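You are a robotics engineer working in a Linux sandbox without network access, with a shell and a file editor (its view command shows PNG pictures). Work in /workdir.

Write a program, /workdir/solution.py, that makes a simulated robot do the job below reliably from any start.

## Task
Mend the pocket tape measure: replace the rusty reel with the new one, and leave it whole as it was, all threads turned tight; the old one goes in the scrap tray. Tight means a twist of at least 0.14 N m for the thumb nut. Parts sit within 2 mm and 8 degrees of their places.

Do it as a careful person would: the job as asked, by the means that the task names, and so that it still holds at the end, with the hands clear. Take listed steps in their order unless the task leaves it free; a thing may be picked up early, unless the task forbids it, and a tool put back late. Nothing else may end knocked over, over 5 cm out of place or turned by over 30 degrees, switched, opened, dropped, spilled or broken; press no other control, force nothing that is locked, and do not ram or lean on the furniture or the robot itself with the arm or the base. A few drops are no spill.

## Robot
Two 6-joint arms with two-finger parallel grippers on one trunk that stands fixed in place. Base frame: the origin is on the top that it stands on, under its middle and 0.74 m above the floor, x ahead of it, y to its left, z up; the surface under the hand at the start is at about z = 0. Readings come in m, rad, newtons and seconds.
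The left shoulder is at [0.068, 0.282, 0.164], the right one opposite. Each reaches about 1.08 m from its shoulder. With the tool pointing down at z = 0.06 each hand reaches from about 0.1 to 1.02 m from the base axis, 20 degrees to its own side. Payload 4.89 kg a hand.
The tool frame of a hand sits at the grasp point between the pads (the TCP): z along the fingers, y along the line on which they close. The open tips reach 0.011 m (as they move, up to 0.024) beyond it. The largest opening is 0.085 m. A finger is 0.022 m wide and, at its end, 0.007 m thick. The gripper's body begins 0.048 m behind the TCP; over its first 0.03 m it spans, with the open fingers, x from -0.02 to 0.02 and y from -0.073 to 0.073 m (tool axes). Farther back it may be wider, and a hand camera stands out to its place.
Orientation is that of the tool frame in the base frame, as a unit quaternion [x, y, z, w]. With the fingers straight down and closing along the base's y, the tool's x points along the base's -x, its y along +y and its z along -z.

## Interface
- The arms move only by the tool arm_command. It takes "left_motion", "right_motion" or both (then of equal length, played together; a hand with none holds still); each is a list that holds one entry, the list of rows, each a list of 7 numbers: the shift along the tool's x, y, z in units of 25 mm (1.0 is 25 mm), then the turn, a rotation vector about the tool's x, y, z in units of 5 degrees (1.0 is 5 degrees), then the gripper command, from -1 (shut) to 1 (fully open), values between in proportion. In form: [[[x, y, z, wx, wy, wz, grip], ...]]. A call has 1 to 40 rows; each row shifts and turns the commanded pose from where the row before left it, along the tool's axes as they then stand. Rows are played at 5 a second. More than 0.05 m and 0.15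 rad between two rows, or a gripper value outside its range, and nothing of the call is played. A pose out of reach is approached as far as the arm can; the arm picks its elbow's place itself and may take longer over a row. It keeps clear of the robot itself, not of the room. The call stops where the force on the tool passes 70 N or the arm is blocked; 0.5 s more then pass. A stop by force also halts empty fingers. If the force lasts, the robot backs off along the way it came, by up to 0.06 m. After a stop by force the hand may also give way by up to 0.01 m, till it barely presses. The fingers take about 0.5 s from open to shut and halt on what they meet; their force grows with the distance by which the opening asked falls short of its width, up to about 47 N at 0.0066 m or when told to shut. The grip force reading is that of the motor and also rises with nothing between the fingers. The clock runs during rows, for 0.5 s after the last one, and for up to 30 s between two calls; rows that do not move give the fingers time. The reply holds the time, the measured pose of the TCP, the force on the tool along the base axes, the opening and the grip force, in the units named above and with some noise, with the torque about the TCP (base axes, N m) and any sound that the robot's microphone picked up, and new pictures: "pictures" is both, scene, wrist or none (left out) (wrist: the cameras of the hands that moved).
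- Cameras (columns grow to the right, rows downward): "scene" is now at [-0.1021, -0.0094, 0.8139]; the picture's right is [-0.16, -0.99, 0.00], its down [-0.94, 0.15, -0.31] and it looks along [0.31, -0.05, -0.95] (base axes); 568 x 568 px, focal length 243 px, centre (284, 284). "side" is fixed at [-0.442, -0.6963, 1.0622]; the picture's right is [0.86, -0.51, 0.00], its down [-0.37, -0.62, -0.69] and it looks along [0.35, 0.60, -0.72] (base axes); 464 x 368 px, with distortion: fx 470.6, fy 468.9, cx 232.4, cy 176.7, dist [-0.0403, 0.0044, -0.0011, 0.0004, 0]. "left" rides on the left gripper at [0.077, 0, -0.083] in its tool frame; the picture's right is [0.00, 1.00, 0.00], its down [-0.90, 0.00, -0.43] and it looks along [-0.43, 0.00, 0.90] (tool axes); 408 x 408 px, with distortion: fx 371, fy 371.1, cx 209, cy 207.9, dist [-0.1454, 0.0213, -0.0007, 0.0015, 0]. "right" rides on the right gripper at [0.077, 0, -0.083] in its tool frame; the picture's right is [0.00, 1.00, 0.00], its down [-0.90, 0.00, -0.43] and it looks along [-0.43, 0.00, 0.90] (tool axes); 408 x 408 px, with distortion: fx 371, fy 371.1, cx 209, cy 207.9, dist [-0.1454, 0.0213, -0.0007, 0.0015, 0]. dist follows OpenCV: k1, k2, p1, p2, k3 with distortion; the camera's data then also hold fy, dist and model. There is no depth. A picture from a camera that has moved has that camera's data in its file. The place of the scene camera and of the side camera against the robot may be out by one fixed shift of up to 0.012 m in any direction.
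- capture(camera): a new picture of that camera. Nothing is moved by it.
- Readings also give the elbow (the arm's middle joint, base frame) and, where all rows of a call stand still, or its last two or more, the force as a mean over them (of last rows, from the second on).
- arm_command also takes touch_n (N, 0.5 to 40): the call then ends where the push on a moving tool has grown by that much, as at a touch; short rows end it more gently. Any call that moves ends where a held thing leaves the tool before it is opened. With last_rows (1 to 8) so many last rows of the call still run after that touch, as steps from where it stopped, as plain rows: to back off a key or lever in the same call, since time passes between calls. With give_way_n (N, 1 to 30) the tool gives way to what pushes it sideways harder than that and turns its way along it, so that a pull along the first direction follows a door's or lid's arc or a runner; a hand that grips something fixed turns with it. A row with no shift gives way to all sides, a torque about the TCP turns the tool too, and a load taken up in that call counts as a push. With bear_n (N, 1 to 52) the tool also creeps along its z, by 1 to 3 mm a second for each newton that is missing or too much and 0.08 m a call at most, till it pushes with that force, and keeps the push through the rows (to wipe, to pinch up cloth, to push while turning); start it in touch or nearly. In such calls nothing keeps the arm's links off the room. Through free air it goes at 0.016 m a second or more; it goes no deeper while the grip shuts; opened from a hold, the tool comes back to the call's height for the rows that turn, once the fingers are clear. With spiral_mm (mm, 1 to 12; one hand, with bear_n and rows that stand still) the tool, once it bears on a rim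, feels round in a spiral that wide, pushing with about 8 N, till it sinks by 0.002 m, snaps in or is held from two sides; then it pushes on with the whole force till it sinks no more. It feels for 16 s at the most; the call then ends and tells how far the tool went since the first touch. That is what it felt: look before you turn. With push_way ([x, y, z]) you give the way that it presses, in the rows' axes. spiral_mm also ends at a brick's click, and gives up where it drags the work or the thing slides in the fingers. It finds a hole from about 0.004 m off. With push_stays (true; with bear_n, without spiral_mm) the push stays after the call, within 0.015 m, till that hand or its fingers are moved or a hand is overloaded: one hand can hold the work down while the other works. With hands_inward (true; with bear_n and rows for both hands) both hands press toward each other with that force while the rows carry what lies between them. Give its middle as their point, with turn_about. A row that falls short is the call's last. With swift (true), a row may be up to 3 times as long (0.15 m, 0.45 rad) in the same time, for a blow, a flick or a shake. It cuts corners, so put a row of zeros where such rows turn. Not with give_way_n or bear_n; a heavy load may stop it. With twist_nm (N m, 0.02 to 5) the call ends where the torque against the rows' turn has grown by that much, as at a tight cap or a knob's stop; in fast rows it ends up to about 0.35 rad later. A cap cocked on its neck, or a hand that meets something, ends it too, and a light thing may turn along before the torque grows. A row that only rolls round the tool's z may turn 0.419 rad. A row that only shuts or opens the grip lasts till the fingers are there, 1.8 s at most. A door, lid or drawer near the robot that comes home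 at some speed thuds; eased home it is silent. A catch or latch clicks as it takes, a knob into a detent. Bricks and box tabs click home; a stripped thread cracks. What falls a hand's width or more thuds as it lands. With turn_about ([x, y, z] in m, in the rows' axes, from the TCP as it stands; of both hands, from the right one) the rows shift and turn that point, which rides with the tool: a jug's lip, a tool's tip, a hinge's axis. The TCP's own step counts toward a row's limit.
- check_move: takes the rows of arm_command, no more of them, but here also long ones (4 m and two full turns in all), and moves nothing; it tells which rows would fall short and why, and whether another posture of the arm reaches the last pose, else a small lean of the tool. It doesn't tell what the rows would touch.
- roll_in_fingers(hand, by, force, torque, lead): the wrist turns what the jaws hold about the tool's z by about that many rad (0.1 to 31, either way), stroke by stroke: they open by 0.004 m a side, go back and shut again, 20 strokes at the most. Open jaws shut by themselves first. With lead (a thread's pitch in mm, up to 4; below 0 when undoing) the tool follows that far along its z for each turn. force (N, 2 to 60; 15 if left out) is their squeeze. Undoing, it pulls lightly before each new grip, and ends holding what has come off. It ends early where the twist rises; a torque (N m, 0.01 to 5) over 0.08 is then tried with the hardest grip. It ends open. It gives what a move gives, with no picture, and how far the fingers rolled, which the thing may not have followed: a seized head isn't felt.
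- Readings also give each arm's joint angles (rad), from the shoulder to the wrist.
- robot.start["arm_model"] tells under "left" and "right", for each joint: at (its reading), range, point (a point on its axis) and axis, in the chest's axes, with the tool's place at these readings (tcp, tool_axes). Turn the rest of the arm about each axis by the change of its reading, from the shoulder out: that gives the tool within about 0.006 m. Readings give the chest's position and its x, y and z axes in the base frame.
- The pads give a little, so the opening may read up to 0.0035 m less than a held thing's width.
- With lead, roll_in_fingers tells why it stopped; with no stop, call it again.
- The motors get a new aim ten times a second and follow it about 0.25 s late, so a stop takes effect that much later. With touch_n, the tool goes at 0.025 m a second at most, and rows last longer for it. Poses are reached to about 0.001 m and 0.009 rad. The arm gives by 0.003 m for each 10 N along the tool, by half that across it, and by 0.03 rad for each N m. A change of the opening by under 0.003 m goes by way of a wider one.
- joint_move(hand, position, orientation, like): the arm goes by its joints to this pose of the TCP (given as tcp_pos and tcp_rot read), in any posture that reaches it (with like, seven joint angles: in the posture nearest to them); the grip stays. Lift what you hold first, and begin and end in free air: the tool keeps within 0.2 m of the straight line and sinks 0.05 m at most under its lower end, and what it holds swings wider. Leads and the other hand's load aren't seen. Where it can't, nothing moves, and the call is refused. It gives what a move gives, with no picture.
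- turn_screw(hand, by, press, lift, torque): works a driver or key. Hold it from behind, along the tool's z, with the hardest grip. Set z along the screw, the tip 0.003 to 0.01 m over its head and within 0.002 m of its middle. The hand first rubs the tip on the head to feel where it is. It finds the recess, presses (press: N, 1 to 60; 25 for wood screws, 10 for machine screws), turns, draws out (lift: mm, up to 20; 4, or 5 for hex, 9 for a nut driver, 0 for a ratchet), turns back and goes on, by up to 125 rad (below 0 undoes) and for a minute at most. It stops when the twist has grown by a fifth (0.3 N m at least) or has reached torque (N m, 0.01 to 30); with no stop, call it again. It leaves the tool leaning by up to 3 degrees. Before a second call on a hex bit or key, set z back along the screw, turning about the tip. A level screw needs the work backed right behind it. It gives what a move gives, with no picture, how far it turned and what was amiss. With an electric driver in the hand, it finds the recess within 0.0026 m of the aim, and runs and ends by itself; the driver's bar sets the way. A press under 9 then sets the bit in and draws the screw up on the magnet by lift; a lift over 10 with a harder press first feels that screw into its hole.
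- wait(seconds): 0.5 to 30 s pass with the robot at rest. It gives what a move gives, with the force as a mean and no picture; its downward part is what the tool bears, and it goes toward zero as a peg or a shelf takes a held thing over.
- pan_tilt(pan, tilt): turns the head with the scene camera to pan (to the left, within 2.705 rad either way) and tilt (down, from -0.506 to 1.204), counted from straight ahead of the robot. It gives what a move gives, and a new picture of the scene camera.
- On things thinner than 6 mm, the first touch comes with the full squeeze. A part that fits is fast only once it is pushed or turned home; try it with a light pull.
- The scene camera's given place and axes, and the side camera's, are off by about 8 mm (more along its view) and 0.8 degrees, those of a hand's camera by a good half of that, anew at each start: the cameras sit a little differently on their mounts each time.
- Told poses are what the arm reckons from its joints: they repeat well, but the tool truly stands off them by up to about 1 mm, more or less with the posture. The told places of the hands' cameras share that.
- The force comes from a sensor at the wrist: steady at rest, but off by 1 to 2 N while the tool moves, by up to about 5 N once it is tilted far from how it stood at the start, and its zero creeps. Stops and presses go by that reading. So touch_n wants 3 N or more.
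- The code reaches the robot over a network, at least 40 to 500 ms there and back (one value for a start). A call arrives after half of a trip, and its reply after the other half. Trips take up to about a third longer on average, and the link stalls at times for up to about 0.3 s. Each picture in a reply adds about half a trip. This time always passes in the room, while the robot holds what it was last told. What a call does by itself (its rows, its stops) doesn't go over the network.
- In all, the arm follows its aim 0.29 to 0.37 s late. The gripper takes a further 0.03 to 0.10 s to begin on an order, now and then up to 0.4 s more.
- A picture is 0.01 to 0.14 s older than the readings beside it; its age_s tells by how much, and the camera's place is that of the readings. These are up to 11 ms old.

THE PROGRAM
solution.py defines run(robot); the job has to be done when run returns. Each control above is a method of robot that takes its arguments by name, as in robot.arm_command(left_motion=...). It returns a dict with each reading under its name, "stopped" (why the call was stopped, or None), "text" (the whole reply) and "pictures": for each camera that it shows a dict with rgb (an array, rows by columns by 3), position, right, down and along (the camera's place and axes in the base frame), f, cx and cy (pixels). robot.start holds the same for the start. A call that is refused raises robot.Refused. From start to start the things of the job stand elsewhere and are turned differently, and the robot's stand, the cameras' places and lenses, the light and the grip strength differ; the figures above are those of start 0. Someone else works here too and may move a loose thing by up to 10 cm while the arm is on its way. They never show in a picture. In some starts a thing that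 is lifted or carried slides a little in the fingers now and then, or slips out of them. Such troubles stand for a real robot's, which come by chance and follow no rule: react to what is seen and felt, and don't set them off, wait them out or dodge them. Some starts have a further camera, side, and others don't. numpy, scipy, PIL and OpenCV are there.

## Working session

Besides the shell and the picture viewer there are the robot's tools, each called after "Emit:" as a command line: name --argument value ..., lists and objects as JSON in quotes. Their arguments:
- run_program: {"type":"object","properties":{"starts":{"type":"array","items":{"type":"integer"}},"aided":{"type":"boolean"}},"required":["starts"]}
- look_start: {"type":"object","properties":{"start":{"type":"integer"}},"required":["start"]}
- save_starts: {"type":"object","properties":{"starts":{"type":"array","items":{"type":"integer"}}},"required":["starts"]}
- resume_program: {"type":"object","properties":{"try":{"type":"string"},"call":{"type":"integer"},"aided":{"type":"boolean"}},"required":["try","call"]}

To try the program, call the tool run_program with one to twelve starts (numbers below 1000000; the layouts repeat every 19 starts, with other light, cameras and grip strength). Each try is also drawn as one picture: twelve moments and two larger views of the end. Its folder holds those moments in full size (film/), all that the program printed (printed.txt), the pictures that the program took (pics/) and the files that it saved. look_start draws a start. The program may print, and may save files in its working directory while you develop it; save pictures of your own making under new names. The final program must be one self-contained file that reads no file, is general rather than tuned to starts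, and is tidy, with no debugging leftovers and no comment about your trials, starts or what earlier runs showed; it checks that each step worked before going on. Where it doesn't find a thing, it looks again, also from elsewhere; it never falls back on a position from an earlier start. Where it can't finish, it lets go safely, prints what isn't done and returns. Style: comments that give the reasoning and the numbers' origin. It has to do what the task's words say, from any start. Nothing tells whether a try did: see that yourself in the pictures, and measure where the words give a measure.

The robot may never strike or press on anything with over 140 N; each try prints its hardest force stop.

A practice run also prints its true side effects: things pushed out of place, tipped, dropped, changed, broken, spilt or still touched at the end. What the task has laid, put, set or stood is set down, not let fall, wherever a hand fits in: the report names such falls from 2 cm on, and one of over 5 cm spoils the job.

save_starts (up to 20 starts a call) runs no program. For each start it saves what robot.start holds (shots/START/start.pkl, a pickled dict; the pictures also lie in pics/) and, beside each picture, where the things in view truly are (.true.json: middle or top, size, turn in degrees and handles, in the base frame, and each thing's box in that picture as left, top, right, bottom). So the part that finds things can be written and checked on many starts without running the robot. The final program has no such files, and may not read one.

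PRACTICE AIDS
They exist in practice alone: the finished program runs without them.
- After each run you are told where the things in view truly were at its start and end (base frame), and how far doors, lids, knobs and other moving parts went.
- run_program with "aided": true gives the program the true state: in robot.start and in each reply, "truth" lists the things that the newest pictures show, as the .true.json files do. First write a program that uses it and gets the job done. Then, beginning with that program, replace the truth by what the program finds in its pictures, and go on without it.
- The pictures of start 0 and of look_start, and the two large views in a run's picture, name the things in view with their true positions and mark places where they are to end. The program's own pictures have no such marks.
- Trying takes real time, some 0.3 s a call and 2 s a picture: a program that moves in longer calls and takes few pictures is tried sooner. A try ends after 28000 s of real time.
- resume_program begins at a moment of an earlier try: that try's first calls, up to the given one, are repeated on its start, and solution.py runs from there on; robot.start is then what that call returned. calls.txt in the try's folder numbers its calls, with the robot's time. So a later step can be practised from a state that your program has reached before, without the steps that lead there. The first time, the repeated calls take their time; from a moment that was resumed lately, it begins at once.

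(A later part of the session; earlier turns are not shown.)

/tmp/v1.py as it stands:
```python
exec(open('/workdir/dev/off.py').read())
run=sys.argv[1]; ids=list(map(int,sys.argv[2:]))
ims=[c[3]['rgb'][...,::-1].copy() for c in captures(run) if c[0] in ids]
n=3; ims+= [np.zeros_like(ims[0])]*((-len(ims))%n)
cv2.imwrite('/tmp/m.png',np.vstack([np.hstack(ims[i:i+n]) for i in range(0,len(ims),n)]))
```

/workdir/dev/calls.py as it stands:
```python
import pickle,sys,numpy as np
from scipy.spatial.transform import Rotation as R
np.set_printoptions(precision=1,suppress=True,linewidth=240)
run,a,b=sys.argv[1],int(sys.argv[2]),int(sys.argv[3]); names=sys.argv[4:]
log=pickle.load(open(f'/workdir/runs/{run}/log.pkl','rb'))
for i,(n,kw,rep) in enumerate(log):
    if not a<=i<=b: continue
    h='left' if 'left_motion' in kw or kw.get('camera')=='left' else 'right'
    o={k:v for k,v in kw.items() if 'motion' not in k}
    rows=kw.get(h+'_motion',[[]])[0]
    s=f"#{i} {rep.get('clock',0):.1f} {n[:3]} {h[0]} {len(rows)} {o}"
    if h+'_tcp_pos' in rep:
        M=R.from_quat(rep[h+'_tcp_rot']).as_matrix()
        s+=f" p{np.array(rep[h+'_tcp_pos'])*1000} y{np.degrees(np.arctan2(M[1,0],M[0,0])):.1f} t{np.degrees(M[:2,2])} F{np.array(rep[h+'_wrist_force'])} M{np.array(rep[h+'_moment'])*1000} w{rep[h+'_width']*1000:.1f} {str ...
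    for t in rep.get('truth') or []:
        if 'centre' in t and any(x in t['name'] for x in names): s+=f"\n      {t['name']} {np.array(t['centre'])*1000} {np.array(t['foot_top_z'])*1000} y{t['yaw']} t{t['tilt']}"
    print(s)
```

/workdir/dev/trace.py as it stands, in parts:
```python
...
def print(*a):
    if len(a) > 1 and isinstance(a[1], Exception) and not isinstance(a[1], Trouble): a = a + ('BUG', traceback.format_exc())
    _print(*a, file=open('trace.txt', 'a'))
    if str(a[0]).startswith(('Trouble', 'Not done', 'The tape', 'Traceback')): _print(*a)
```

```bash
cd /workdir; rm -rf dev/src_032; cp -r src dev/src_032; cut -c1-200 runs/032_start76/trace.txt | grep -v "wrench\|strokes"; echo; grep -B6 -A12 "stuck" runs/032_start81/trace.txt | cut -c1-160; python3 - <<'E'
import pickle,glob
for f in sorted(glob.glob('/workdir/runs/032*/log.pkl')):
    for i,(n,kw,rep) in enumerate(pickle.load(open(f,'rb'))):
        for k,v in rep.items():
            if 'reach' in k: print(f[14:-8],i,v[:100])
E
```

```text
[22 #11] leaflet (287.8 -8.6 0.0 y-100.5) ['', '', '']
[41 #23] calib right 0.029 [-4.2 -5.2  1.8  7.   1.6  2.6] 0.99
[44 #25] see tape measure CLOSED_CASE (111.6 12.5 0.0 y-124.5) 0.99 
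[51 #29] take tape measure w19.2  (0.2 0.8 -53.6 y-119.6) 1.00 
[63 #32] held False (0.2 0.8 -53.6 y-119.6) 0.89 fit 
[70 #35] let go tape measure (-100.2 215.6 0.0 y-179.6) F [ 0.4 -0.2  0.7] case 0.89 
[95 #49] calib right 0.096 [-3.6 -5.4  1.8  4.7 -1.8  7.5] 0.99
[97 #51] see tape measure CLOSED_CASE (-101.0 215.8 0.0 y-179.9) 1.00 
[97 #51] use left
[140 #67] calib left 0.096 [-1.5 -2.8 -0.9 -3.6  1.1  3.9] 0.98
[143 #69] see tape measure CLOSED_CASE (-101.2 215.7 0.0 y179.8) 0.96 
[153 #74] nut top 60.2
[172 #86] see tape measure CLOSED_CASE (-101.7 215.6 0.0 y119.6) 0.98 
[172 #86] stance left toward -8 bank -50 room 19
[186 #94] see tape measure CLOSED_CASE (-102.0 215.7 0.0 y30.4) 0.99 
[186 #94] stance left toward -15 bank -50 room 19
[225 #106] pinned [ 0.6  1.2 -2.4] [-5.1 -4.1 29.2] turner [2.3 3.1 0.7]
[270 #125] see tape measure CLOSED_CASE (-102.4 213.9 0.0 y33.1) 0.98 
[428 #201] take thumb nut w18.5  (0.4 0.3 -28.5 y160.3) 0.57 
[434 #206] held True (0.1 0.0 -28.5 y160.3) 0.56 fit 
[442 #209] let go thumb nut (-144.8 110.3 -0.6 y40.2) F [-0.1 -0.8  0. ] case 0.17 
[447 #213] see tape measure CLOSED_CASE (-103.8 211.1 0.0 y37.2) 0.97 
[457 #217] take cover w57.1  (0.3 -0.0 -24.9 y-129.0) 1.00 
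[471 #220] held True (-0.1 0.2 -24.9 y-129.0) 1.00 fit 
[478 #223] let go cover (305.3 335.0 0.1 y36.2) F [ 0.7 -0.3  0.8] case 0.97 
[486 #227] see tape measure RUSTY_IN_CASE (-105.0 211.6 0.0 y39.6) 0.84 
[495 #229] tray (-3.9 -216.2 0.0 y0.0) 
[503 #231] see tape measure RUSTY_IN_CASE (-104.9 211.6 0.0 y39.8) 0.84 
[515 #235] take rusty reel w44.4  (1.1 -0.1 -34.1 y51.7) 0.96 
[531 #239] held False (1.1 -0.1 -34.1 y51.7) 0.73 fit 
[537 #242] let go rusty reel (-4.0 -216.1 7.8 y66.5) F [ 0.4 -0.5  0.1] case 0.84 
[541 #246] see rusty reel RUSTY_REEL (-4.4 -216.3 4.0 y76.5) 1.00 
[551 #249] see tape measure EMPTY_CASE (-104.4 211.3 0.0 y37.7) 0.60 
[553 #251] see new reel NEW_REEL (33.5 197.1 4.0 y63.8) 0.87 
[553 #251] use right
[578 #256] see new reel NEW_REEL (33.0 197.1 4.0 y63.2) 0.73 
[585 #260] take new reel w44.9  (0.4 -0.8 -33.8 y-160.7) 0.72 
Trouble: the new reel slipped out
[588 #261] make safe [ 33.1 197.2  68.4] [ 0.2  0.6 -0.2] w0.0 stopped in row 7 (right hand): the held thing left the tool; the commanded pose is now the measured one
[608 #271] round new reel NEW_REEL (31.6 198.2 3.7 y58.8) tilt 0 0.00 true None None None
[608 #271] askew way (array([ 31.5, 198.1,  37.5]), array([333.8,   0. ,   0. ])) free 0.25
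[629 #278] held False (-0.3 -0.0 -33.3 y85.0) 0.71 fit 
[637 #281] let go new reel (140.3 260.1 -0.2 y85.0) F [-0.1  0.5  0.8] case 0.60 
[642 #285] see tape measure EMPTY_CASE (-104.5 211.3 0.0 y38.5) 0.70 
[645 #287] see new reel NEW_REEL (141.2 260.8 0.0 y83.5) 0.64 
[656 #291] take new reel w44.9  (1.2 -0.5 -34.7 y-160.1) 0.72 
[662 #294] held True (1.3 -1.0 -34.7 y-160.1) 0.74 fit 
Trouble: the new reel stuck 9 mm over its seat
[697 #300] make safe [-103.1  210.9   46.5] [-0.4  0.7  3.3] w43.9 None
Trouble: the right hand lost its load at [0.1 0.1]
[705 #303] make safe [ 64.2 129.9 165.3] [0.  0.5 0.3] w0.0 stopped in row 14 (right hand): the held thing left the tool; the commanded pose is now the measured one
[747 #320] round new reel UPTURNED_REEL (-56.6 173.2 -0.8 y48.0) tilt 0 0.60 true None None None
[747 #320] askew way (array([-61.4, 184.8,  26.3]), array([113.,  35.,   0.])) free 0.87
[787 #328] held False (17.1 -0.4 -38.6 y-65.0) 0.12 fit 
[794 #331] let go new reel (-115.3 -115.0 1.4 y115.0) F [-1.8  0.8  0.5] case 0.84 
[828 #349] round new reel NEW_ON_EDGE (-117.0 -71.4 -0.7 y-81.4) tilt 2 0.93 true None None None
[828 #349] askew way (array([-115. ,  -75.1,   56.7]), array([278.6,   0. ,   0. ])) free 0.79
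[855 #356] held False (-4.3 -19.4 -52.1 y0.0) 0.00 fit 
[863 #359] let go new reel (-115.2 -114.3 -0.7 y90.0) F [ 0.3 -0.2  1. ] case 0.84 
[881 #369] round new reel NEW_REEL (-128.6 -105.1 -0.7 y-27.1) tilt 1 0.41 true None None None
[900 #372] see tape measure EMPTY_CASE (-103.9 211.3 0.0 y36.7) 0.87 
[914 #375] see new reel NEW_REEL (-129.2 -105.5 0.0 y-25.0) 0.68 
[922 #379] take new reel w44.4  (0.8 -0.5 -34.0 y-160.7) 0.57 
[935 #382] held False (0.8 -0.5 -34.0 y-160.7) 0.73 fit 
Trouble: the new reel slid in the fingers
[935 #382] make safe [-54.2 226.   74.3] [-0.3  0.   0. ] w43.9 None
Trouble: the right hand lost its load at [0.  0.2]
[941 #383] make safe [ 39.9 214.2 147.5] [ 0.   0.5 -0.6] w0.0 stopped in row 10 (right hand): the held thing left the tool; the commanded pose is now the measured one
[976 #400] round new reel NEW_REEL (11.8 172.0 4.8 y-0.7) tilt 2 0.99 true None None None
[976 #400] askew way None free 0.27
[987 #402] see tape measure EMPTY_CASE (-103.5 211.0 0.0 y36.9) 0.91 
[991 #404] see new reel NEW_REEL (11.3 172.1 4.0 y-1.8) 0.87 
[991 #404] use left
[1011 #409] see new reel NEW_REEL (10.8 172.2 4.0 y-0.5) 0.79 
[1024 #413] take new reel w44.9  (1.5 -0.5 -34.9 y48.7) 0.73 
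Trouble: the new reel slipped out
[1027 #414] make safe [ 10.5 171.9  75.2] [ 1.  -0.8 -0.2] w0.0 stopped in row 7 (left hand): the held thing left the tool; the commanded pose is now the measured one
[1043 #423] round new reel NEW_REEL (10.7 173.4 3.5 y-8.0) tilt 1 0.39 true None None None
[1043 #423] askew way (array([ 10.3, 172.7,  37.3]), array([267. ,   1.2,   0.5])) free 0.33
Trouble: no free spot for the new reel
[1061 #428] make safe [ 10.  172.4  74.1] [ 1.2 -0.7 -0.6] w45.1 None
Trouble: no free spot for the new reel
[1061 #428] make safe [ 10.  172.4  74.1] [ 1.2 -0.7 -0.6] w45.1 None
Trouble: no free spot for the new reel
[1061 #428] make safe [ 10.  172.4  74.1] [ 1.2 -0.7 -0.6] w45.1 None
Trouble: no free spot for the new reel
[1061 #428] make safe [ 10.  172.4  74.1] [ 1.2 -0.7 -0.6] w45.1 None
Trouble: no free spot for the new reel
[1061 #428] make safe [ 10.  172.4  74.1] [ 1.2 -0.7 -0.6] w45.1 None
Trouble: no free spot for the new reel
[1061 #428] make safe [ 10.  172.4  74.1] [ 1.2 -0.7 -0.6] w45.1 None
[1075 #429] let go new reel (10.1 172.5 4.0 y-8.0) F [ 0.9 -0.7  0.8] case 0.91 
Not done: the new reel is not in; the tape measure is not screwed shut; the nut is not tight; the tape measure may not lie as it lay

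[426 #225] seated after 2 calls, gap -0.3
[426 #225] let go new reel (157.7 7.4 2.7 y95.2) F [ 0.4 -0.4  0.8] case 0.75 
[430 #229] see tape measure NEW_IN_CASE (157.1 7.0 0.0 y94.9) 0.94 
[433 #231] see cover COVER (79.7 140.4 0.0 y95.5) 0.99 
[441 #235] take cover w57.0  (-0.0 -0.4 -24.0 y49.7) 1.00 
[446 #238] held True (0.4 -0.4 -24.0 y49.7) 1.00 fit 
Trouble: the cover stuck 1 mm over its seat
[480 #244] make safe [156.8   7.4  36.1] [1.  0.1 3. ] w57.0 None
[485 #248] held True (1.2 -0.4 -24.0 y50.0) 0.50 fit 
[491 #251] let go cover (156.3 125.8 1.4 y94.9) F [0.1 0.2 1. ] case 0.90 
[496 #255] see tape measure NEW_IN_CASE (157.5 7.5 0.0 y95.3) 0.83 
[498 #257] see cover COVER (154.8 125.7 0.0 y95.0) 1.00 
[510 #261] take cover w57.0  (0.6 0.3 -24.4 y-129.0) 0.93 
[515 #264] held True (0.5 0.2 -24.4 y-128.8) 0.89 fit 
[532 #268] seated after 3 calls, gap 0.1
[532 #268] let go cover (158.7 7.1 11.1 y95.0) F [ 0.1 -0.6  3.2] case 0.97 
[536 #273] see tape measure CLOSED_CASE (158.7 7.2 0.0 y94.4) 0.97 
[539 #275] see thumb nut NUT (199.5 -85.8 0.0 y0.0) 0.68 
[545 #279] take thumb nut w19.6  (0.4 0.1 -28.4 y135.1) 0.78 
```

View /workdir/runs/032_start76/film.png

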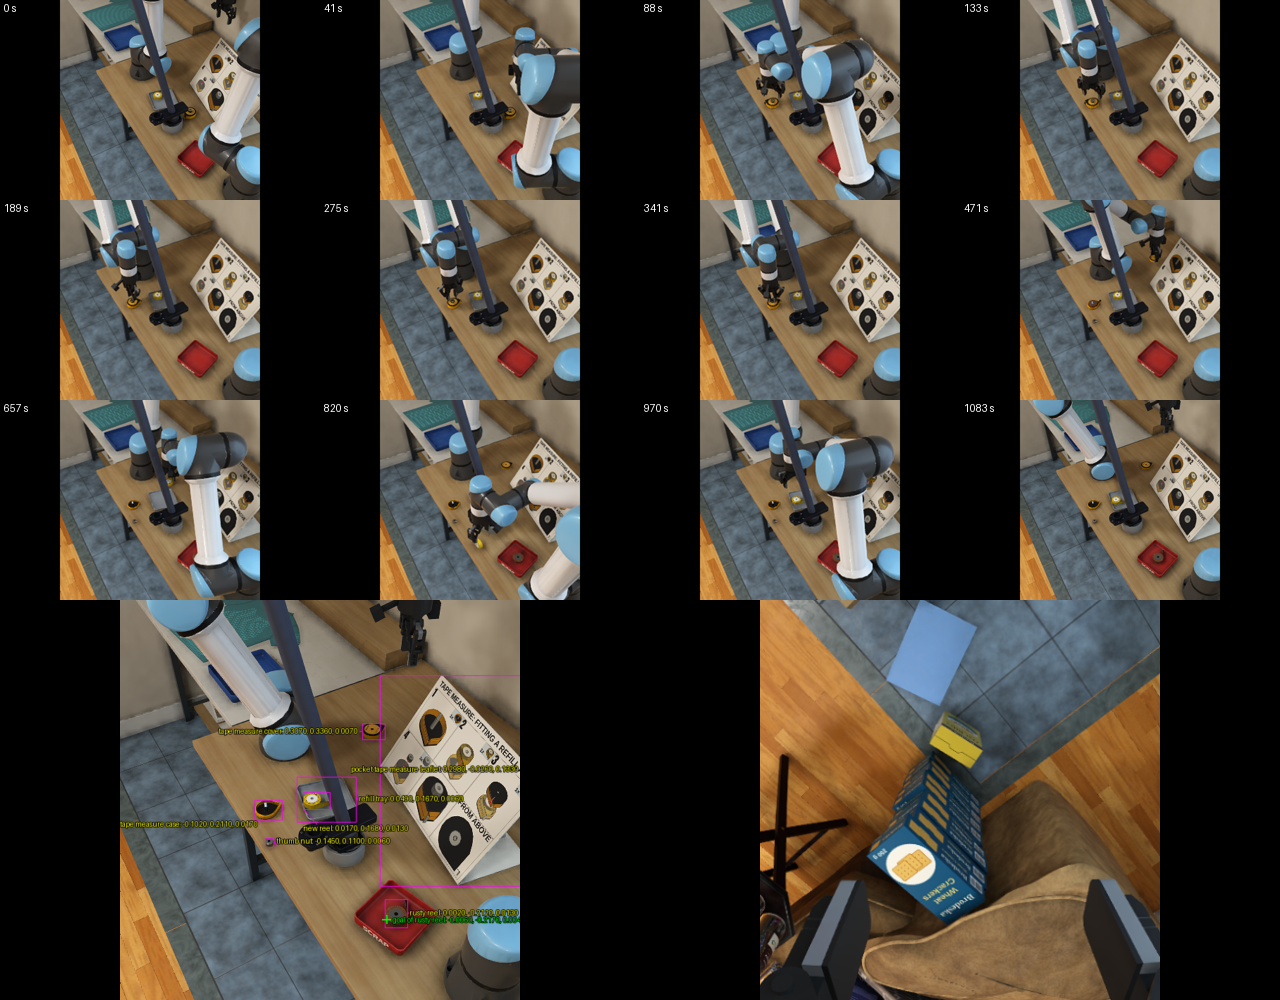

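```bash
cd /workdir; python3 dev/calls.py 032_start76 286 303 | cut -c1-170; python3 /tmp/v1.py 032_start76 285 287 291 294 379 382
```

```text
#286 645.9 arm r 7 {} p[139.6 259.7  74.4] y-3.6 t[-0.5  0.1] F[-0.2 -0.1  0.2] M[-20. -10.  20.] w74.4 None
#287 0.0 cap r 0 {'camera': 'right'}
#288 650.8 arm r 16 {} p[140.9 260.8  74.7] y-116.5 t[ 0.1 -0.2] F[-0.3  0.5 -0.1] M[-80. -50.  20.] w62.4 None
#289 654.2 arm r 12 {'touch_n': 5} p[140.9 261.2  34.6] y-116.5 t[ 0.1 -0.2] F[0.2 0.4 0.4] M[-70.  40.  40.] w62.4 None
#290 656.5 arm r 1 {} p[140.9 261.3  34.7] y-116.5 t[ 0.1 -0.2] F[0.2 0.4 0.3] M[-70.  30.  30.] w44.9 None
#291 0.0 cap r 0 {'camera': 'right'}
#292 659.5 arm r 7 {} p[140.8 260.9  75.1] y-116.5 t[ 0.1 -0.2] F[-0.4  0.2 -0.6] M[-30. -30. -20.] w44.9 None
#293 662.4 arm r 9 {} p[-56.6 226.8  75. ] y-161.2 t[-0.1  0.3] F[ 0.2  0.8 -0.3] M[-110.   50.   10.] w44.9 None
#294 0.0 cap r 0 {'camera': 'right'}
#295 664.6 arm r 3 {} p[-102.8  211.1   74.6] y-162.3 t[-0.1 -0.1] F[ 0.1  0.4 -0.9] M[-40.  10.  10.] w43.9 None
#296 666.0 arm r 2 {} p[-103.1  211.2   70.1] y-162.3 t[-0.1 -0.1] F[0.2 0.  0. ] M[ 0. 40.  0.] w43.9 None
#297 671.2 arm r 32 {'touch_n': 3.0} p[-103.1  211.2   47. ] y-162.3 t[ 0.  -0.1] F[ 0.  -0.1  1.3] M[ 10. -30.  20.] w43.9 stopped in row 22 (right hand): the force on t
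#298 679.8 arm r 38 {'bear_n': 3} p[-102.7  211.    46.7] y-162.2 t[0.5 0.1] F[-0.2  0.6  2.2] M[ -30. -150.   50.] w43.9 None
#299 688.4 arm r 38 {'bear_n': 3} p[-102.8  210.8   46.6] y-162.3 t[0.5 0.1] F[ 0.1 -0.2  2.3] M[-20.   0.  20.] w43.9 None
#300 697.0 arm r 38 {'bear_n': 3} p[-103.1  210.9   46.5] y-162.2 t[ 0.4 -0.3] F[-0.4  0.7  3.3] M[-100.  -90.    0.] w43.9 None
#301 698.3 arm r 1 {} p[-103.   210.9   46.6] y-162.2 t[ 0.3 -0.3] F[0.1 0.1 0.8] M[-10. -10.   0.] w43.9 None
#302 700.3 arm r 5 {} p[-103.   210.8   74.8] y-162.1 t[ 0.2 -0.3] F[-0.3  0.5 -1.4] M[-70. -40. -20.] w43.9 None
#303 705.5 arm r 40 {} p[ 64.2 129.9 165.3] y-95.4 t[0.2 0.1] F[0.  0.5 0.3] M[-60.   0.  10.] w0.0 stopped in row 14 (right hand): the held thing lef
```

View /tmp/m.png

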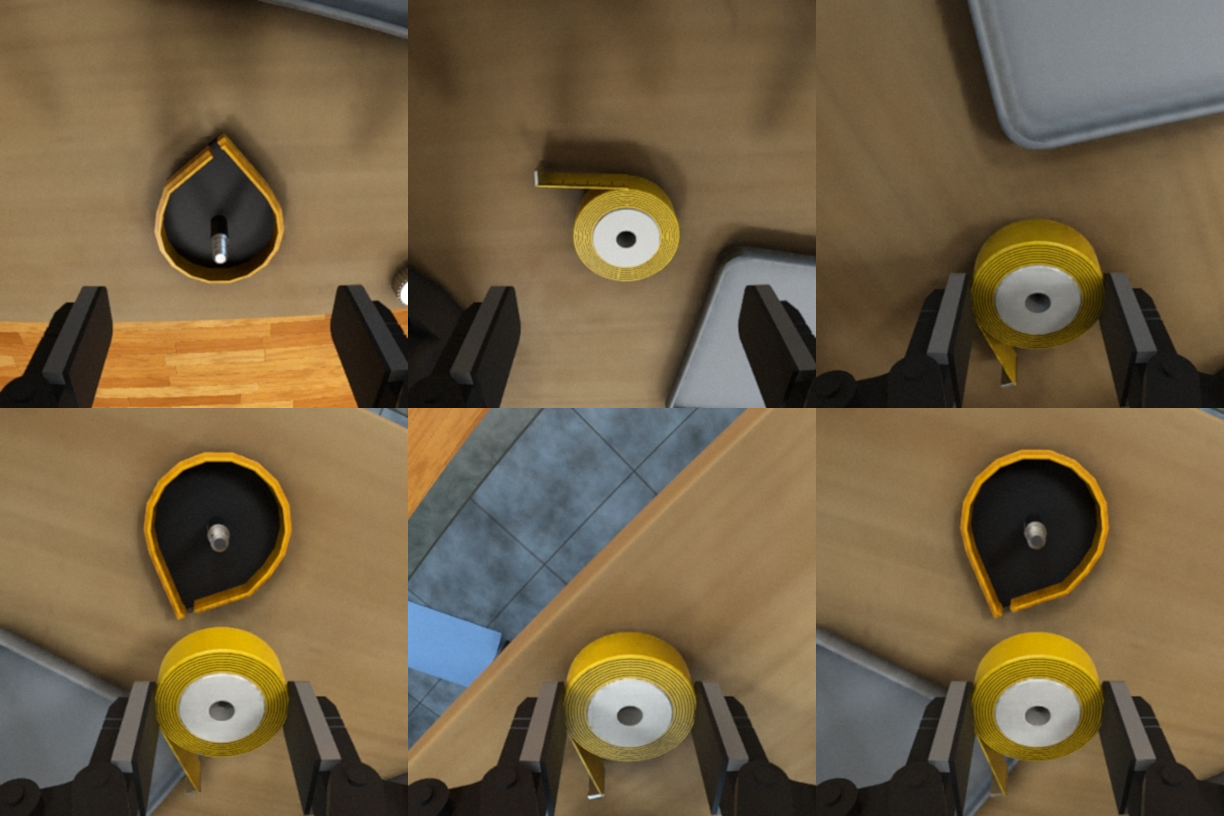

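```bash
cd /workdir; cat dev/replay.py; cat dev/feas2.py | head -40
```

```text
"""Replay a recorded try through its own solution.py (or another file); stops after call `upto`."""
import pickle,sys,os
class Stop(BaseException): pass
class Fake:
    class Refused(Exception): pass
    def __init__(s,run,upto):
        s.log=pickle.load(open(f'/workdir/runs/{run}/log.pkl','rb')); s.start=s.log[0][2]; s.i=0; s.upto=upto
    def __getattr__(s,name):
        def f(**kw):
            s.i+=1
            if s.i>s.upto or s.i>=len(s.log): raise Stop()
            assert s.log[s.i][0]==name,(s.i,name,s.log[s.i][0])
            return s.log[s.i][2]
        return f
def replay(run,upto,file=None,patch=None):
    g={'__name__':'sol'}; import types
    m=types.ModuleType('sol'); sys.modules['sol']=m; g=m.__dict__
    exec(compile(open(file or f'/workdir/runs/{run}/solution.py').read(),'sol','exec'),g)
    jobs=[]; init=g['Job'].__init__
    def i2(s,r): init(s,r); jobs.append(s)
    g['Job'].__init__=i2
    if patch: patch(g)
    g['PROXY']=g['Proxy'](Fake(run,upto))
    try: g['_run'](g['PROXY'])
    except Stop: pass
    return g,jobs[0]
exec(open('/workdir/dev/feas.py').read().split("if __name__=='__main__':\n  B")[0])
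for s in range(19):
    job=Job(types.SimpleNamespace(start=st)); T=LAY[s]; l=T['pocket tape measure leaflet']
    for h in job.hands: h.leaflet=np.array([l[0],l[1],rad(l[2])])
    c=T['tape measure case']; job.case.place=np.array([c[0],c[1],0,rad(c[2]),0,0]); job.hand=job.roomier_hand(); t0=time.time()
    S=job.stance(job.case.place); dt=time.time()-t0
    o='%d room %s hand %s'%(s,['%.2f'%job.room(h,job.case.place) for h in job.hands],job.hand.name)
    if S:
        o+=' -> %s toward %.0f bank %.0f room %.0f (%.2fs)'%(S.turner.name,*np.degrees([wrap(S.toward),S.pin[5]]),S.room*1000,dt)
        def put(h,state):
            h.aim,h.aim_axes=state[:3],tool_axes(state); j=np.zeros(7); j[6]=h.side*(state[3]-np.pi); h.readings[h.name+'_joint angles']=j; h.readings[h.name+'_width']=0.; h.opening=0
        put(S.turner,pose(c,BY_NUT.height,S.yaw+SWING/2)); H=S.turner.other; put(H,H.park_state()); t0=time.time()
        try: o+=' path %d %.1fs'%(len(H.plan(pose(S.ready,TRAVEL_Z,S.ready[3]),TRAVEL_Z)),time.time()-t0)
        except Trouble: o+=' NO PATH %.1fs'%(time.time()-t0)
    print(o,flush=True)
```

```bash
cd /workdir; wc -l src/*.py; cat src/a_head.py; cat src/b_arm.py
```

```text
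    66 src/a_head.py
   382 src/b_arm.py
   515 src/c_vision.py
  1056 src/d_job.py
  2019 total
"""Replace the rusty reel of a pocket tape measure.

The thumb nut and the cover come off, the rusty reel goes into the scrap tray, the new one goes over the post,
and cover and nut go back on. One hand does the work; the other only pins the case when the nut is tight.

Nothing runs from a fixed list. Each step looks at the case and does what its state calls for, so a part that
slips, slides or is moved by someone is simply found again and taken again. All places are measured with the
hand cameras, by laying the edges of a part's model on those in the picture.

Lengths are in m, angles in rad and forces in N, in the base frame unless said otherwise.
"""
from dataclasses import dataclass
from itertools import product

import cv2
import numpy as np
from scipy.ndimage import map_coordinates
from scipy.optimize import least_squares
from scipy.spatial.transform import Rotation

UP = np.array([0.0, 0.0, 1.0])
rad = np.radians


class Trouble(Exception):
    """A step did not work. The caller may try it again or give up."""


def wrap(angle):
    return (angle + np.pi) % (2 * np.pi) - np.pi


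def distance(a, b):
    """Along the table."""
    return float(np.linalg.norm(np.subtract(a[:2], b[:2])))


def unit(angle):
    return np.stack([np.cos(angle), np.sin(angle), np.zeros_like(angle)], -1)


def spin(angle):
    return Rotation.from_rotvec(angle * UP).as_matrix()


def pose(xy, z, yaw, lean=0.0, bank=0.0):
    """A state of a hand: its TCP, and fingers down with the camera's side (tool x) toward yaw.

    lean tips the hand to the camera's side, bank to that of a finger (tool y). The yaw is not wrapped,
    so that it also tells on which side of its range the last joint stands.
    """
    return np.array([xy[0], xy[1], z, yaw, lean, bank], float)


def tool_axes(states):
    return Rotation.from_euler("ZYX", states[..., 3:] + [0, 0, np.pi]).as_matrix()


def yaw_near(axes, near):
    return near + wrap(np.arctan2(axes[1, 0], axes[0, 0]) - near)


def raised(states, by):
    return states + [0, 0, by, 0, 0, 0]


# --------------------------------------------------------------------------------------
# The arms.
# --------------------------------------------------------------------------------------

# Link lengths and offsets, read from robot.start["arm_model"].
SHOULDER_Z, UPPER_ARM, FOREARM = 0.164, 0.425, 0.392
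UPPER_OFFSET, WRIST_OFFSET, WRIST_1, WRIST_2, WRIST_TO_TCP = 0.138, 0.134, 0.127, 0.1, 0.242
PAN_LIMIT, ROLL_LIMIT, ELBOW_LIMITS = 2.32, 2.92, (0.3, 2.8)     # a little inside the joints' ranges
NEAREST_WRIST = 0.22                            # nearer to its base the first joint has to race
FULL_OPENING, FINGER_WIDTH, FINGER_THICKNESS = 0.085, 0.022, 0.007
GIVE = 0.0003                                   # m for each N along the tool

# The camera mast as capsules (end, end, radius with a margin), measured in the scene pictures:
# the leaning pole, the round foot and the two long edges of the plate between them.
MAST = [((0, 0, 0.11), (-0.12, 0, 0.8), 0.026), ((0, 0, 0), (0, 0, 0.02), 0.056),
        ((0.058, 0.013, 0.1), (-0.1, 0.013, 0.1), 0.014),
        ((0.058, -0.013, 0.1), (-0.1, -0.013, 0.1), 0.014)]
# check_move refuses poses that bring links closer than about these distances, or into this capsule.
OWN_MARGIN, OTHER_MARGIN = 0.031, 0.023
BEHIND_MAST = ((-0.047, 0, 0.28), (-0.155, 0, 0.8), 0.048)
# The leaflet leans back from its foot: half its width, half its depth and its height.
LEAFLET = np.array([0.21, 0.0965, 0.265])
LEAFLET_MARGIN = 0.02
TRAVEL_Z = 0.34                                 # fingertips pass over the leaflet
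FAR_X = 0.42                                    # a wrist stays well short of the wall
HOVER_Z = 0.075                                 # fingertips pass over everything else


def tip_reach(width):
    """How far the fingertips stand out beyond the TCP: they advance on an arc as they shut."""
    return 0.0247 - 0.0137 * (width / FULL_OPENING) ** 2.4


def segment_distance(points, a, b):
    along = b - a
    t = ((points - a) * along).sum(-1) / ((along * along).sum(-1) + 1e-12)
    return np.linalg.norm(points - a - np.clip(t, 0, 1)[..., None] * along, axis=-1)


def leaflet_distance(points, pose):
    """Distance from the wedge that the leaflet fills. Its y axis points away from its face."""
    x, y, z = np.moveaxis((points - [pose[0], pose[1], 0]) @ spin(pose[2]), -1, 0)
    half_width, half_depth, height = LEAFLET
    slope = np.arctan2(height, 2 * half_depth - 0.01)
    face = z * np.cos(slope) - (y + half_depth) * np.sin(slope)
    return np.max([face, abs(x) - half_width, y - half_depth, z - height], 0)


class Hand:
    """One arm: where it is, what it may touch, and how it gets somewhere."""

    def __init__(self, robot, name, readings):
        self.robot, self.name, self.readings = robot, name, readings
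        self.side = 1 if name == "left" else -1
        self.base = np.array(robot.start["arm_model"][name]["point"][0][:2])
        self.other = None
        self.fixtures = MAST + [BEHIND_MAST]
        self.leaflet = None
        self.camera_fix = np.zeros(6)   # how the camera truly sits on its mount
        self.calibration = 0.0          # what that knowledge is worth
        self.load = 0.0                 # radius of what is carried
        self.opening = self.width       # the opening last asked for
        self.gripped = 0.0              # the opening that the last grip came to
        self.aim, self.aim_axes, self.aim_yaw = self.position, self.axes, self.yaw

    # ---- readings
    def reading(self, key):
        return np.array(self.readings[f"{self.name}_{key}"], float)

    @property
    def position(self):
        return self.reading("tcp_pos")

    @property
    def axes(self):
        return Rotation.from_quat(self.reading("tcp_rot")).as_matrix()

    @property
    def width(self):
        return float(self.reading("width"))

    @property
    def push(self):
        return self.reading("wrist_force")[2]

    @property
    def yaw(self):
        joints = self.reading("joint angles")
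        return yaw_near(self.axes, np.pi + self.side * (joints[6] - joints[0]))

    @property
    def state(self):
        """The commanded state."""
        x, y, z = self.aim_axes[2]
        return pose(self.aim, self.aim[2], yaw_near(self.aim_axes, self.aim_yaw), -np.arcsin(x), np.arctan2(-y, -z))

    def at_height(self, z):
        return pose(self.aim, z, *self.state[3:])

    # ---- geometry
    def pan(self, wrist_xy):
        reach = np.asarray(wrist_xy)[..., :2] - self.base
        sideways = np.arcsin(np.minimum(WRIST_OFFSET / np.linalg.norm(reach, axis=-1), 1))
        return np.arctan2(reach[..., 1], reach[..., 0]) + self.side * sideways

    def yaws(self, xy, step=rad(5)):
        """All yaws that the last joint allows above xy."""
        return self.pan(xy) + np.pi + np.arange(-ROLL_LIMIT + 0.03, ROLL_LIMIT, step)

    def in_range(self, yaws, wrist_xy):
        """These yaws, shifted by whole turns to where the last joint is nearest to its middle."""
        middle = self.pan(wrist_xy) + np.pi
        return middle + wrap(yaws - middle)

    def links(self, states, width):
        """The arm as capsules (end, end, radius) in the elbow-up posture, and its room within joint limits."""
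        tcp, axes = states[:, :3], tool_axes(states)
        wrist3 = tcp - WRIST_TO_TCP * axes[..., 2]
        pan = self.pan(wrist3)
        out = unit(pan)
        inward = self.side * np.cross(out, UP)
        fifth_axis = self.side * np.cross(inward, axes[..., 2])
        wrist2 = wrist3 - WRIST_2 * fifth_axis / np.linalg.norm(fifth_axis, axis=1)[:, None]
        upright_roll = states[:, 3] - np.pi - pan
        roll = np.arctan2(-(fifth_axis * axes[..., 1]).sum(1), -(fifth_axis * axes[..., 0]).sum(1))
        roll = upright_roll + wrap(roll - upright_roll)
        wrist1 = wrist2 - WRIST_1 * inward
        shoulder = np.r_[self.base, SHOULDER_Z] + 0 * tcp
        ahead, above = ((wrist1 - shoulder) * out).sum(1), wrist1[:, 2] - SHOULDER_Z
        cosine = (ahead ** 2 + above ** 2 - UPPER_ARM ** 2 - FOREARM ** 2) / (2 * UPPER_ARM * FOREARM)
        bend = np.arccos(np.clip(cosine, -1, 1))
        lift = np.arctan2(ahead, above) - np.arctan2(FOREARM * np.sin(bend), UPPER_ARM + FOREARM * np.cos(bend))
        elbow = shoulder + UPPER_ARM * (np.sin(lift)[:, None] * out + np.cos(lift)[:, None] * UP)

        def tool(*point):
            return tcp + axes @ np.array(point)

        pad, knuckle = width / 2 + 0.005, 0.037 + width / 7
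        capsules = [
            (shoulder - SHOULDER_Z * UP, shoulder - 0.12 * UP, 0.076),
            (shoulder - 0.1 * UP, shoulder + 0.02 * UP, 0.06),
            (shoulder + 0.04 * inward, shoulder + 0.158 * inward, 0.06),
            (shoulder + UPPER_OFFSET * inward, elbow + UPPER_OFFSET * inward, 0.052),
            (elbow + 0.02 * inward, elbow + 0.15 * inward, 0.057),
            (elbow, wrist1, 0.04),
            (wrist1 - 0.02 * inward, wrist2, 0.042),
            (1.2 * wrist2 - 0.2 * wrist3, wrist3, 0.042),
            (tool(0, 0, -0.262), tool(0, 0, -0.115), 0.04),
            (tool(0, -0.03, -0.095), tool(0, 0.03, -0.095), 0.028),
            (tool(0, -knuckle, -0.064), tool(0, knuckle, -0.064), 0.022),
            (tool(0.04, 0, -0.12), tool(0.082, 0, -0.095), 0.022),
            (tool(0, pad, 0.01), tool(0, knuckle, -0.055), 0.013),
            (tool(0, -pad, 0.01), tool(0, -knuckle, -0.055), 0.013)]
        if self.load:
            capsules.append((tool(0, 0, 0.024), tool(0, 0, 0.024), self.load))
        # Joint limits count as 0.2 m for each radian.
        angles = [PAN_LIMIT - abs(pan), ROLL_LIMIT - abs(roll), bend - ELBOW_LIMITS[0], ELBOW_LIMITS[1] - bend]
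        radius = np.linalg.norm(wrist3[:, :2] - self.base, axis=1)
        return capsules, np.minimum(0.2 * np.min(angles, 0), radius - NEAREST_WRIST)

    def clearance(self, states, width=None, other_states=None, meeting=False):
        """Room to spare (m, margins deducted) at each state; below zero it must not be used.

        Where the hands are meeting on purpose, the other gripper does not count.
        """
        states = np.atleast_2d(states)
        capsules, joint_room = self.links(states, self.width if width is None else width)
        centres, radii = [], []
        for a, b, r in capsules[2:]:
            count = int(np.linalg.norm(b[0] - a[0]) / max(0.9 * r, 0.015)) + 2
            centres.append(a[:, None] + np.linspace(0, 1, count)[:, None] * (b - a)[:, None])
            radii.append(np.full(count, r))
        first_wrist = sum(map(len, radii[:4]))
        centres, radii = np.concatenate(centres, 1), np.concatenate(radii)

        other, _ = self.other.links(np.atleast_2d(self.other.state if other_states is None else other_states),
                                    FULL_OPENING)
        other = [(a[:, None], b[:, None], r + OTHER_MARGIN) for a, b, r in (other[:8] if meeting else other)]
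        room = [(segment_distance(centres, np.array(a), np.array(b)) - radii - r).min(1)
                for a, b, r in self.fixtures + other]
        for a, b, r in capsules[:4]:
            gap = segment_distance(centres[:, first_wrist:], a[:, None], b[:, None]) - radii[first_wrist:]
            room.append(gap.min(1) - r - OWN_MARGIN)
        if self.leaflet is not None:
            room.append((leaflet_distance(centres, self.leaflet) - radii).min(1) - LEAFLET_MARGIN)
        # Toward the other arm the robot's own check takes the gripper's body for a wide ball.
        body = (states[:, :3] - 0.1 * tool_axes(states)[..., 2])[:, None]
        room += [segment_distance(body, a, b)[:, 0] - r - 0.064 for a, b, r in other[:5]]
        return np.min(room + [joint_room], 0)

    def column_clearance(self, states, width):
        """For each state, the least clearance on the way down to it, with the other arm parked."""
        states = np.atleast_2d(states)
        columns = np.concatenate([raised(states, above) for above in (0, 0.022, 0.045)])
        return self.clearance(columns, width, self.other.park_state()).reshape(3, -1).min(0)

    # ---- planning
    def plan(self, goal, floor):
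        """Waypoints to goal that keep clear and stay above floor (two random trees, then shortcuts)."""
        start, scale = self.state, np.array([1, 1, 1, 0.1, 0.25, 0.25])
        width = max(self.width, self.opening)
        # An end that is a little too close to something must still be left or reached.
        need = min(0, *self.clearance([start, goal], width)) - 0.001

        def free(a, b):
            count = int(np.linalg.norm((b - a) * scale) / 0.012) + 2
            return self.clearance(np.linspace(a, b, count), width).min() >= need

        if free(start, goal):
            return [goal]
        random = np.random.default_rng(0)
        trees = [[[start]], [[goal]]]           # each node is kept as its path from the root
        for turn in range(1500):
            spread = 0.05 + turn / 1000
            low, high = np.minimum(start, goal), np.maximum(start, goal)
            sample = random.uniform(low - spread / scale, high + spread / scale)
            # The room is only known to be empty over the table, short of the wall.
            sample[0] = np.clip(sample[0], min(low[0], -0.1), max(high[0], FAR_X))
            sample[1] = np.clip(sample[1], -0.95, 0.95)
            sample[2] = np.clip(sample[2], floor, max(high[2], floor + turn / 1000))
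            sample[4:] = np.clip(sample[4:], low[4:], high[4:])
            joined = []
            for tree in trees:
                path = min(tree, key=lambda p: np.linalg.norm((p[-1] - sample) * scale))
                if self.clearance(sample, width)[0] >= need and free(path[-1], sample):
                    tree.append(path + [sample])
                    joined.append(path)
            if len(joined) == 2:
                path = joined[0] + [sample] + joined[1][::-1]
                short, at = [], 0
                while at < len(path) - 1:
                    at = next(k for k in range(len(path) - 1, at, -1) if k == at + 1 or free(path[at], path[k]))
                    short.append(path[at])
                return short
        raise Trouble(f"no clear way for the {self.name} hand")

    # ---- moving
    def row(self, shift=(0, 0, 0), turn=(0, 0, 0)):
        """One row for a shift in the base frame and a turn about the tool's axes; the aim follows it."""
        row = np.r_[self.aim_axes.T @ np.array(shift, float) / 0.025, np.degrees(turn) / 5,
                    np.clip(2 * self.opening / FULL_OPENING - 1, -1, 1)]
        self.aim = self.aim + shift
        self.aim_axes = self.aim_axes @ Rotation.from_rotvec(turn).as_matrix()
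        self.aim_yaw = yaw_near(self.aim_axes, self.aim_yaw)
        return row.tolist()

    def line(self, goal, step=0.045):
        """Rows straight to a state, within the limits of 0.05 m and 0.15 rad a row."""
        change = np.asarray(goal, float) - self.state
        count = int(max(np.linalg.norm(change[:3]) / step, np.linalg.norm(change[3:]) / 0.135)) + 1
        rows = []
        for state in np.linspace(self.state, goal, count + 1)[1:]:
            turn = Rotation.from_matrix(self.aim_axes.T @ tool_axes(state)).as_rotvec()
            rows.append(self.row(state[:3] - self.aim, turn))
        return rows

    def roll(self, angle, step=0.41):
        """Rows that turn the upright hand about the vertical (counter-clockwise from above)."""
        count = int(abs(angle) / step) + 1
        return [self.row(turn=(0, 0, -angle / count)) for _ in range(count)]

    def wiggle(self, radius):
        """Rows that spiral out to radius and back in, swinging 1 degree for each mm out of step with that."""
        count = np.arange(37.0)
        swell = radius * np.sin(np.pi * count / count[-1])
        shifts, turns = swell[:, None] * unit(count), rad(1000 * swell) * np.sin(0.62 * count)
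        return [self.row(shift, (0, 0, turn)) for shift, turn in zip(np.diff(shifts, axis=0), np.diff(turns))]

    def still(self, count=1):
        return [self.row() for _ in range(count)]

    def run(self, rows, **options):
        """Play rows, 40 to a call, and keep the aim true. Returns why it stopped, or None."""
        stopped = None
        try:
            for first in range(0, len(rows), 40):
                reply = self.robot.arm_command(**{self.name + "_motion": [rows[first:first + 40]]}, **options)
                self.readings.update(reply)
                stopped = reply["stopped"] or ("out of reach" if "out of reach" in reply["text"] else None)
                if stopped:
                    break
        except self.robot.Refused as refusal:
            stopped = f"refused: {refusal}"
        # A press or a touch from above only changes how deep the aim lies; any other stop leaves it where the hand is.
        touched = stopped and "on the row's line" in stopped and distance(self.aim, self.position) < 0.003
        if stopped and not touched:
            self.trust_readings(1)
        elif stopped or "bear_n" in options:
            self.aim = np.r_[self.aim[:2], self.position[2] - GIVE * max(self.push, 0)]
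        self.aim_yaw = self.yaw
        return stopped

    def trust_readings(self, part):
        """In free air the true aim is near the measured pose; this keeps small errors from adding up."""
        self.aim = self.aim + part * (self.position - self.aim)
        turn = Rotation.from_matrix(self.aim_axes.T @ self.axes).as_rotvec()
        self.aim_axes = self.aim_axes @ Rotation.from_rotvec(part * turn).as_matrix()

    def travel(self, goal, floor=HOVER_Z):
        """Go to a state by a clear way that stays above floor, rising to it first."""
        floor = min(floor, goal[2])
        for _ in range(3):
            rows = self.line(self.at_height(floor), 0.02) if self.state[2] < floor - 0.002 else []
            for waypoint in self.plan(goal, floor):
                rows += self.line(waypoint, 0.025 if self.load else 0.045)
            stopped = self.run(rows + self.still())
            arrived = not stopped and np.linalg.norm(self.position - goal[:3]) < 0.004
            self.trust_readings(0.5 if arrived else 1)
            if self.load and not self.holding:
                raise Trouble(f"the {self.name} hand lost its load at {np.round(self.position[:2], 3)}")
            if arrived:
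                return
        raise Trouble(f"the {self.name} hand did not arrive ({stopped})")

    def rise(self, z, step=0.02):
        if self.state[2] < z:
            self.run(self.line(self.at_height(z), step))

    def feel_down(self, slow_from, lowest, force=3.0):
        """Sink until something is touched, and say whether it was.

        A stop takes 0.3 s, so from slow_from on the hand creeps, which keeps the push under 10 N.
        """
        for z, step, limit in ((slow_from, 0.005, force + 2), (lowest, 0.0012, force)):
            if self.state[2] > z + 0.0005:
                if self.run(self.line(self.at_height(z), step) + self.still(), touch_n=limit):
                    return True
        return self.push > force

    def twist_at_rest(self, readings=1):
        """The torque about the vertical. Straight after a move it still holds what the friction lets go of."""
        twists = []
        for _ in range(readings):
            self.readings.update(self.robot.wait(seconds=0.5))
            twists.append(self.reading("moment")[2])
        return float(np.mean(twists))

    def unload(self):
        """Take back what the arm has given, so that it does not spring down as the fingers open."""
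        if self.push > 2:
            self.run(self.line(self.at_height(self.position[2]), 0.004))

    def fingers(self, opening):
        """A lone row for the grip lasts until the fingers are there."""
        self.opening = opening
        self.run(self.still())
        self.gripped = self.width

    @property
    def holding(self):
        return self.opening == 0 and self.width > max(0.002, 0.5 * self.gripped)

    def park_state(self):
        """Swung out and back with the upper arm upright, which frees all the table between the arms."""
        pan = self.side * rad(130)
        xy = self.base + (0.43 * unit(pan) + WRIST_OFFSET * self.side * np.cross(unit(pan), UP))[:2]
        return pose(xy, 0.5, pan + np.pi)

    def to_gate(self):
        """To the state over the work from which the arm swings out, high above anything on the table."""
        xy = (0.28, self.side * 0.18)
        self.travel(pose(xy, TRAVEL_Z + 0.02, self.pan(xy) + np.pi),
                    TRAVEL_Z if self.state[2] > TRAVEL_Z - 0.01 else HOVER_Z)

    def park(self):
        if self.state[2] < TRAVEL_Z - 0.01:
            self.to_gate()
        self.travel(self.park_state(), TRAVEL_Z)


def make_hands(robot):
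    """Both hands, which share one set of readings and keep clear of each other and of the fixed cameras."""
    readings = dict(robot.start)
    left, right = Hand(robot, "left", readings), Hand(robot, "right", readings)
    left.other, right.other = right, left
    for name, picture in robot.start["pictures"].items():
        if name not in ("left", "right"):
            for hand in (left, right):
                hand.fixtures.append((picture["position"], picture["position"], 0.07))
    return left, right
```

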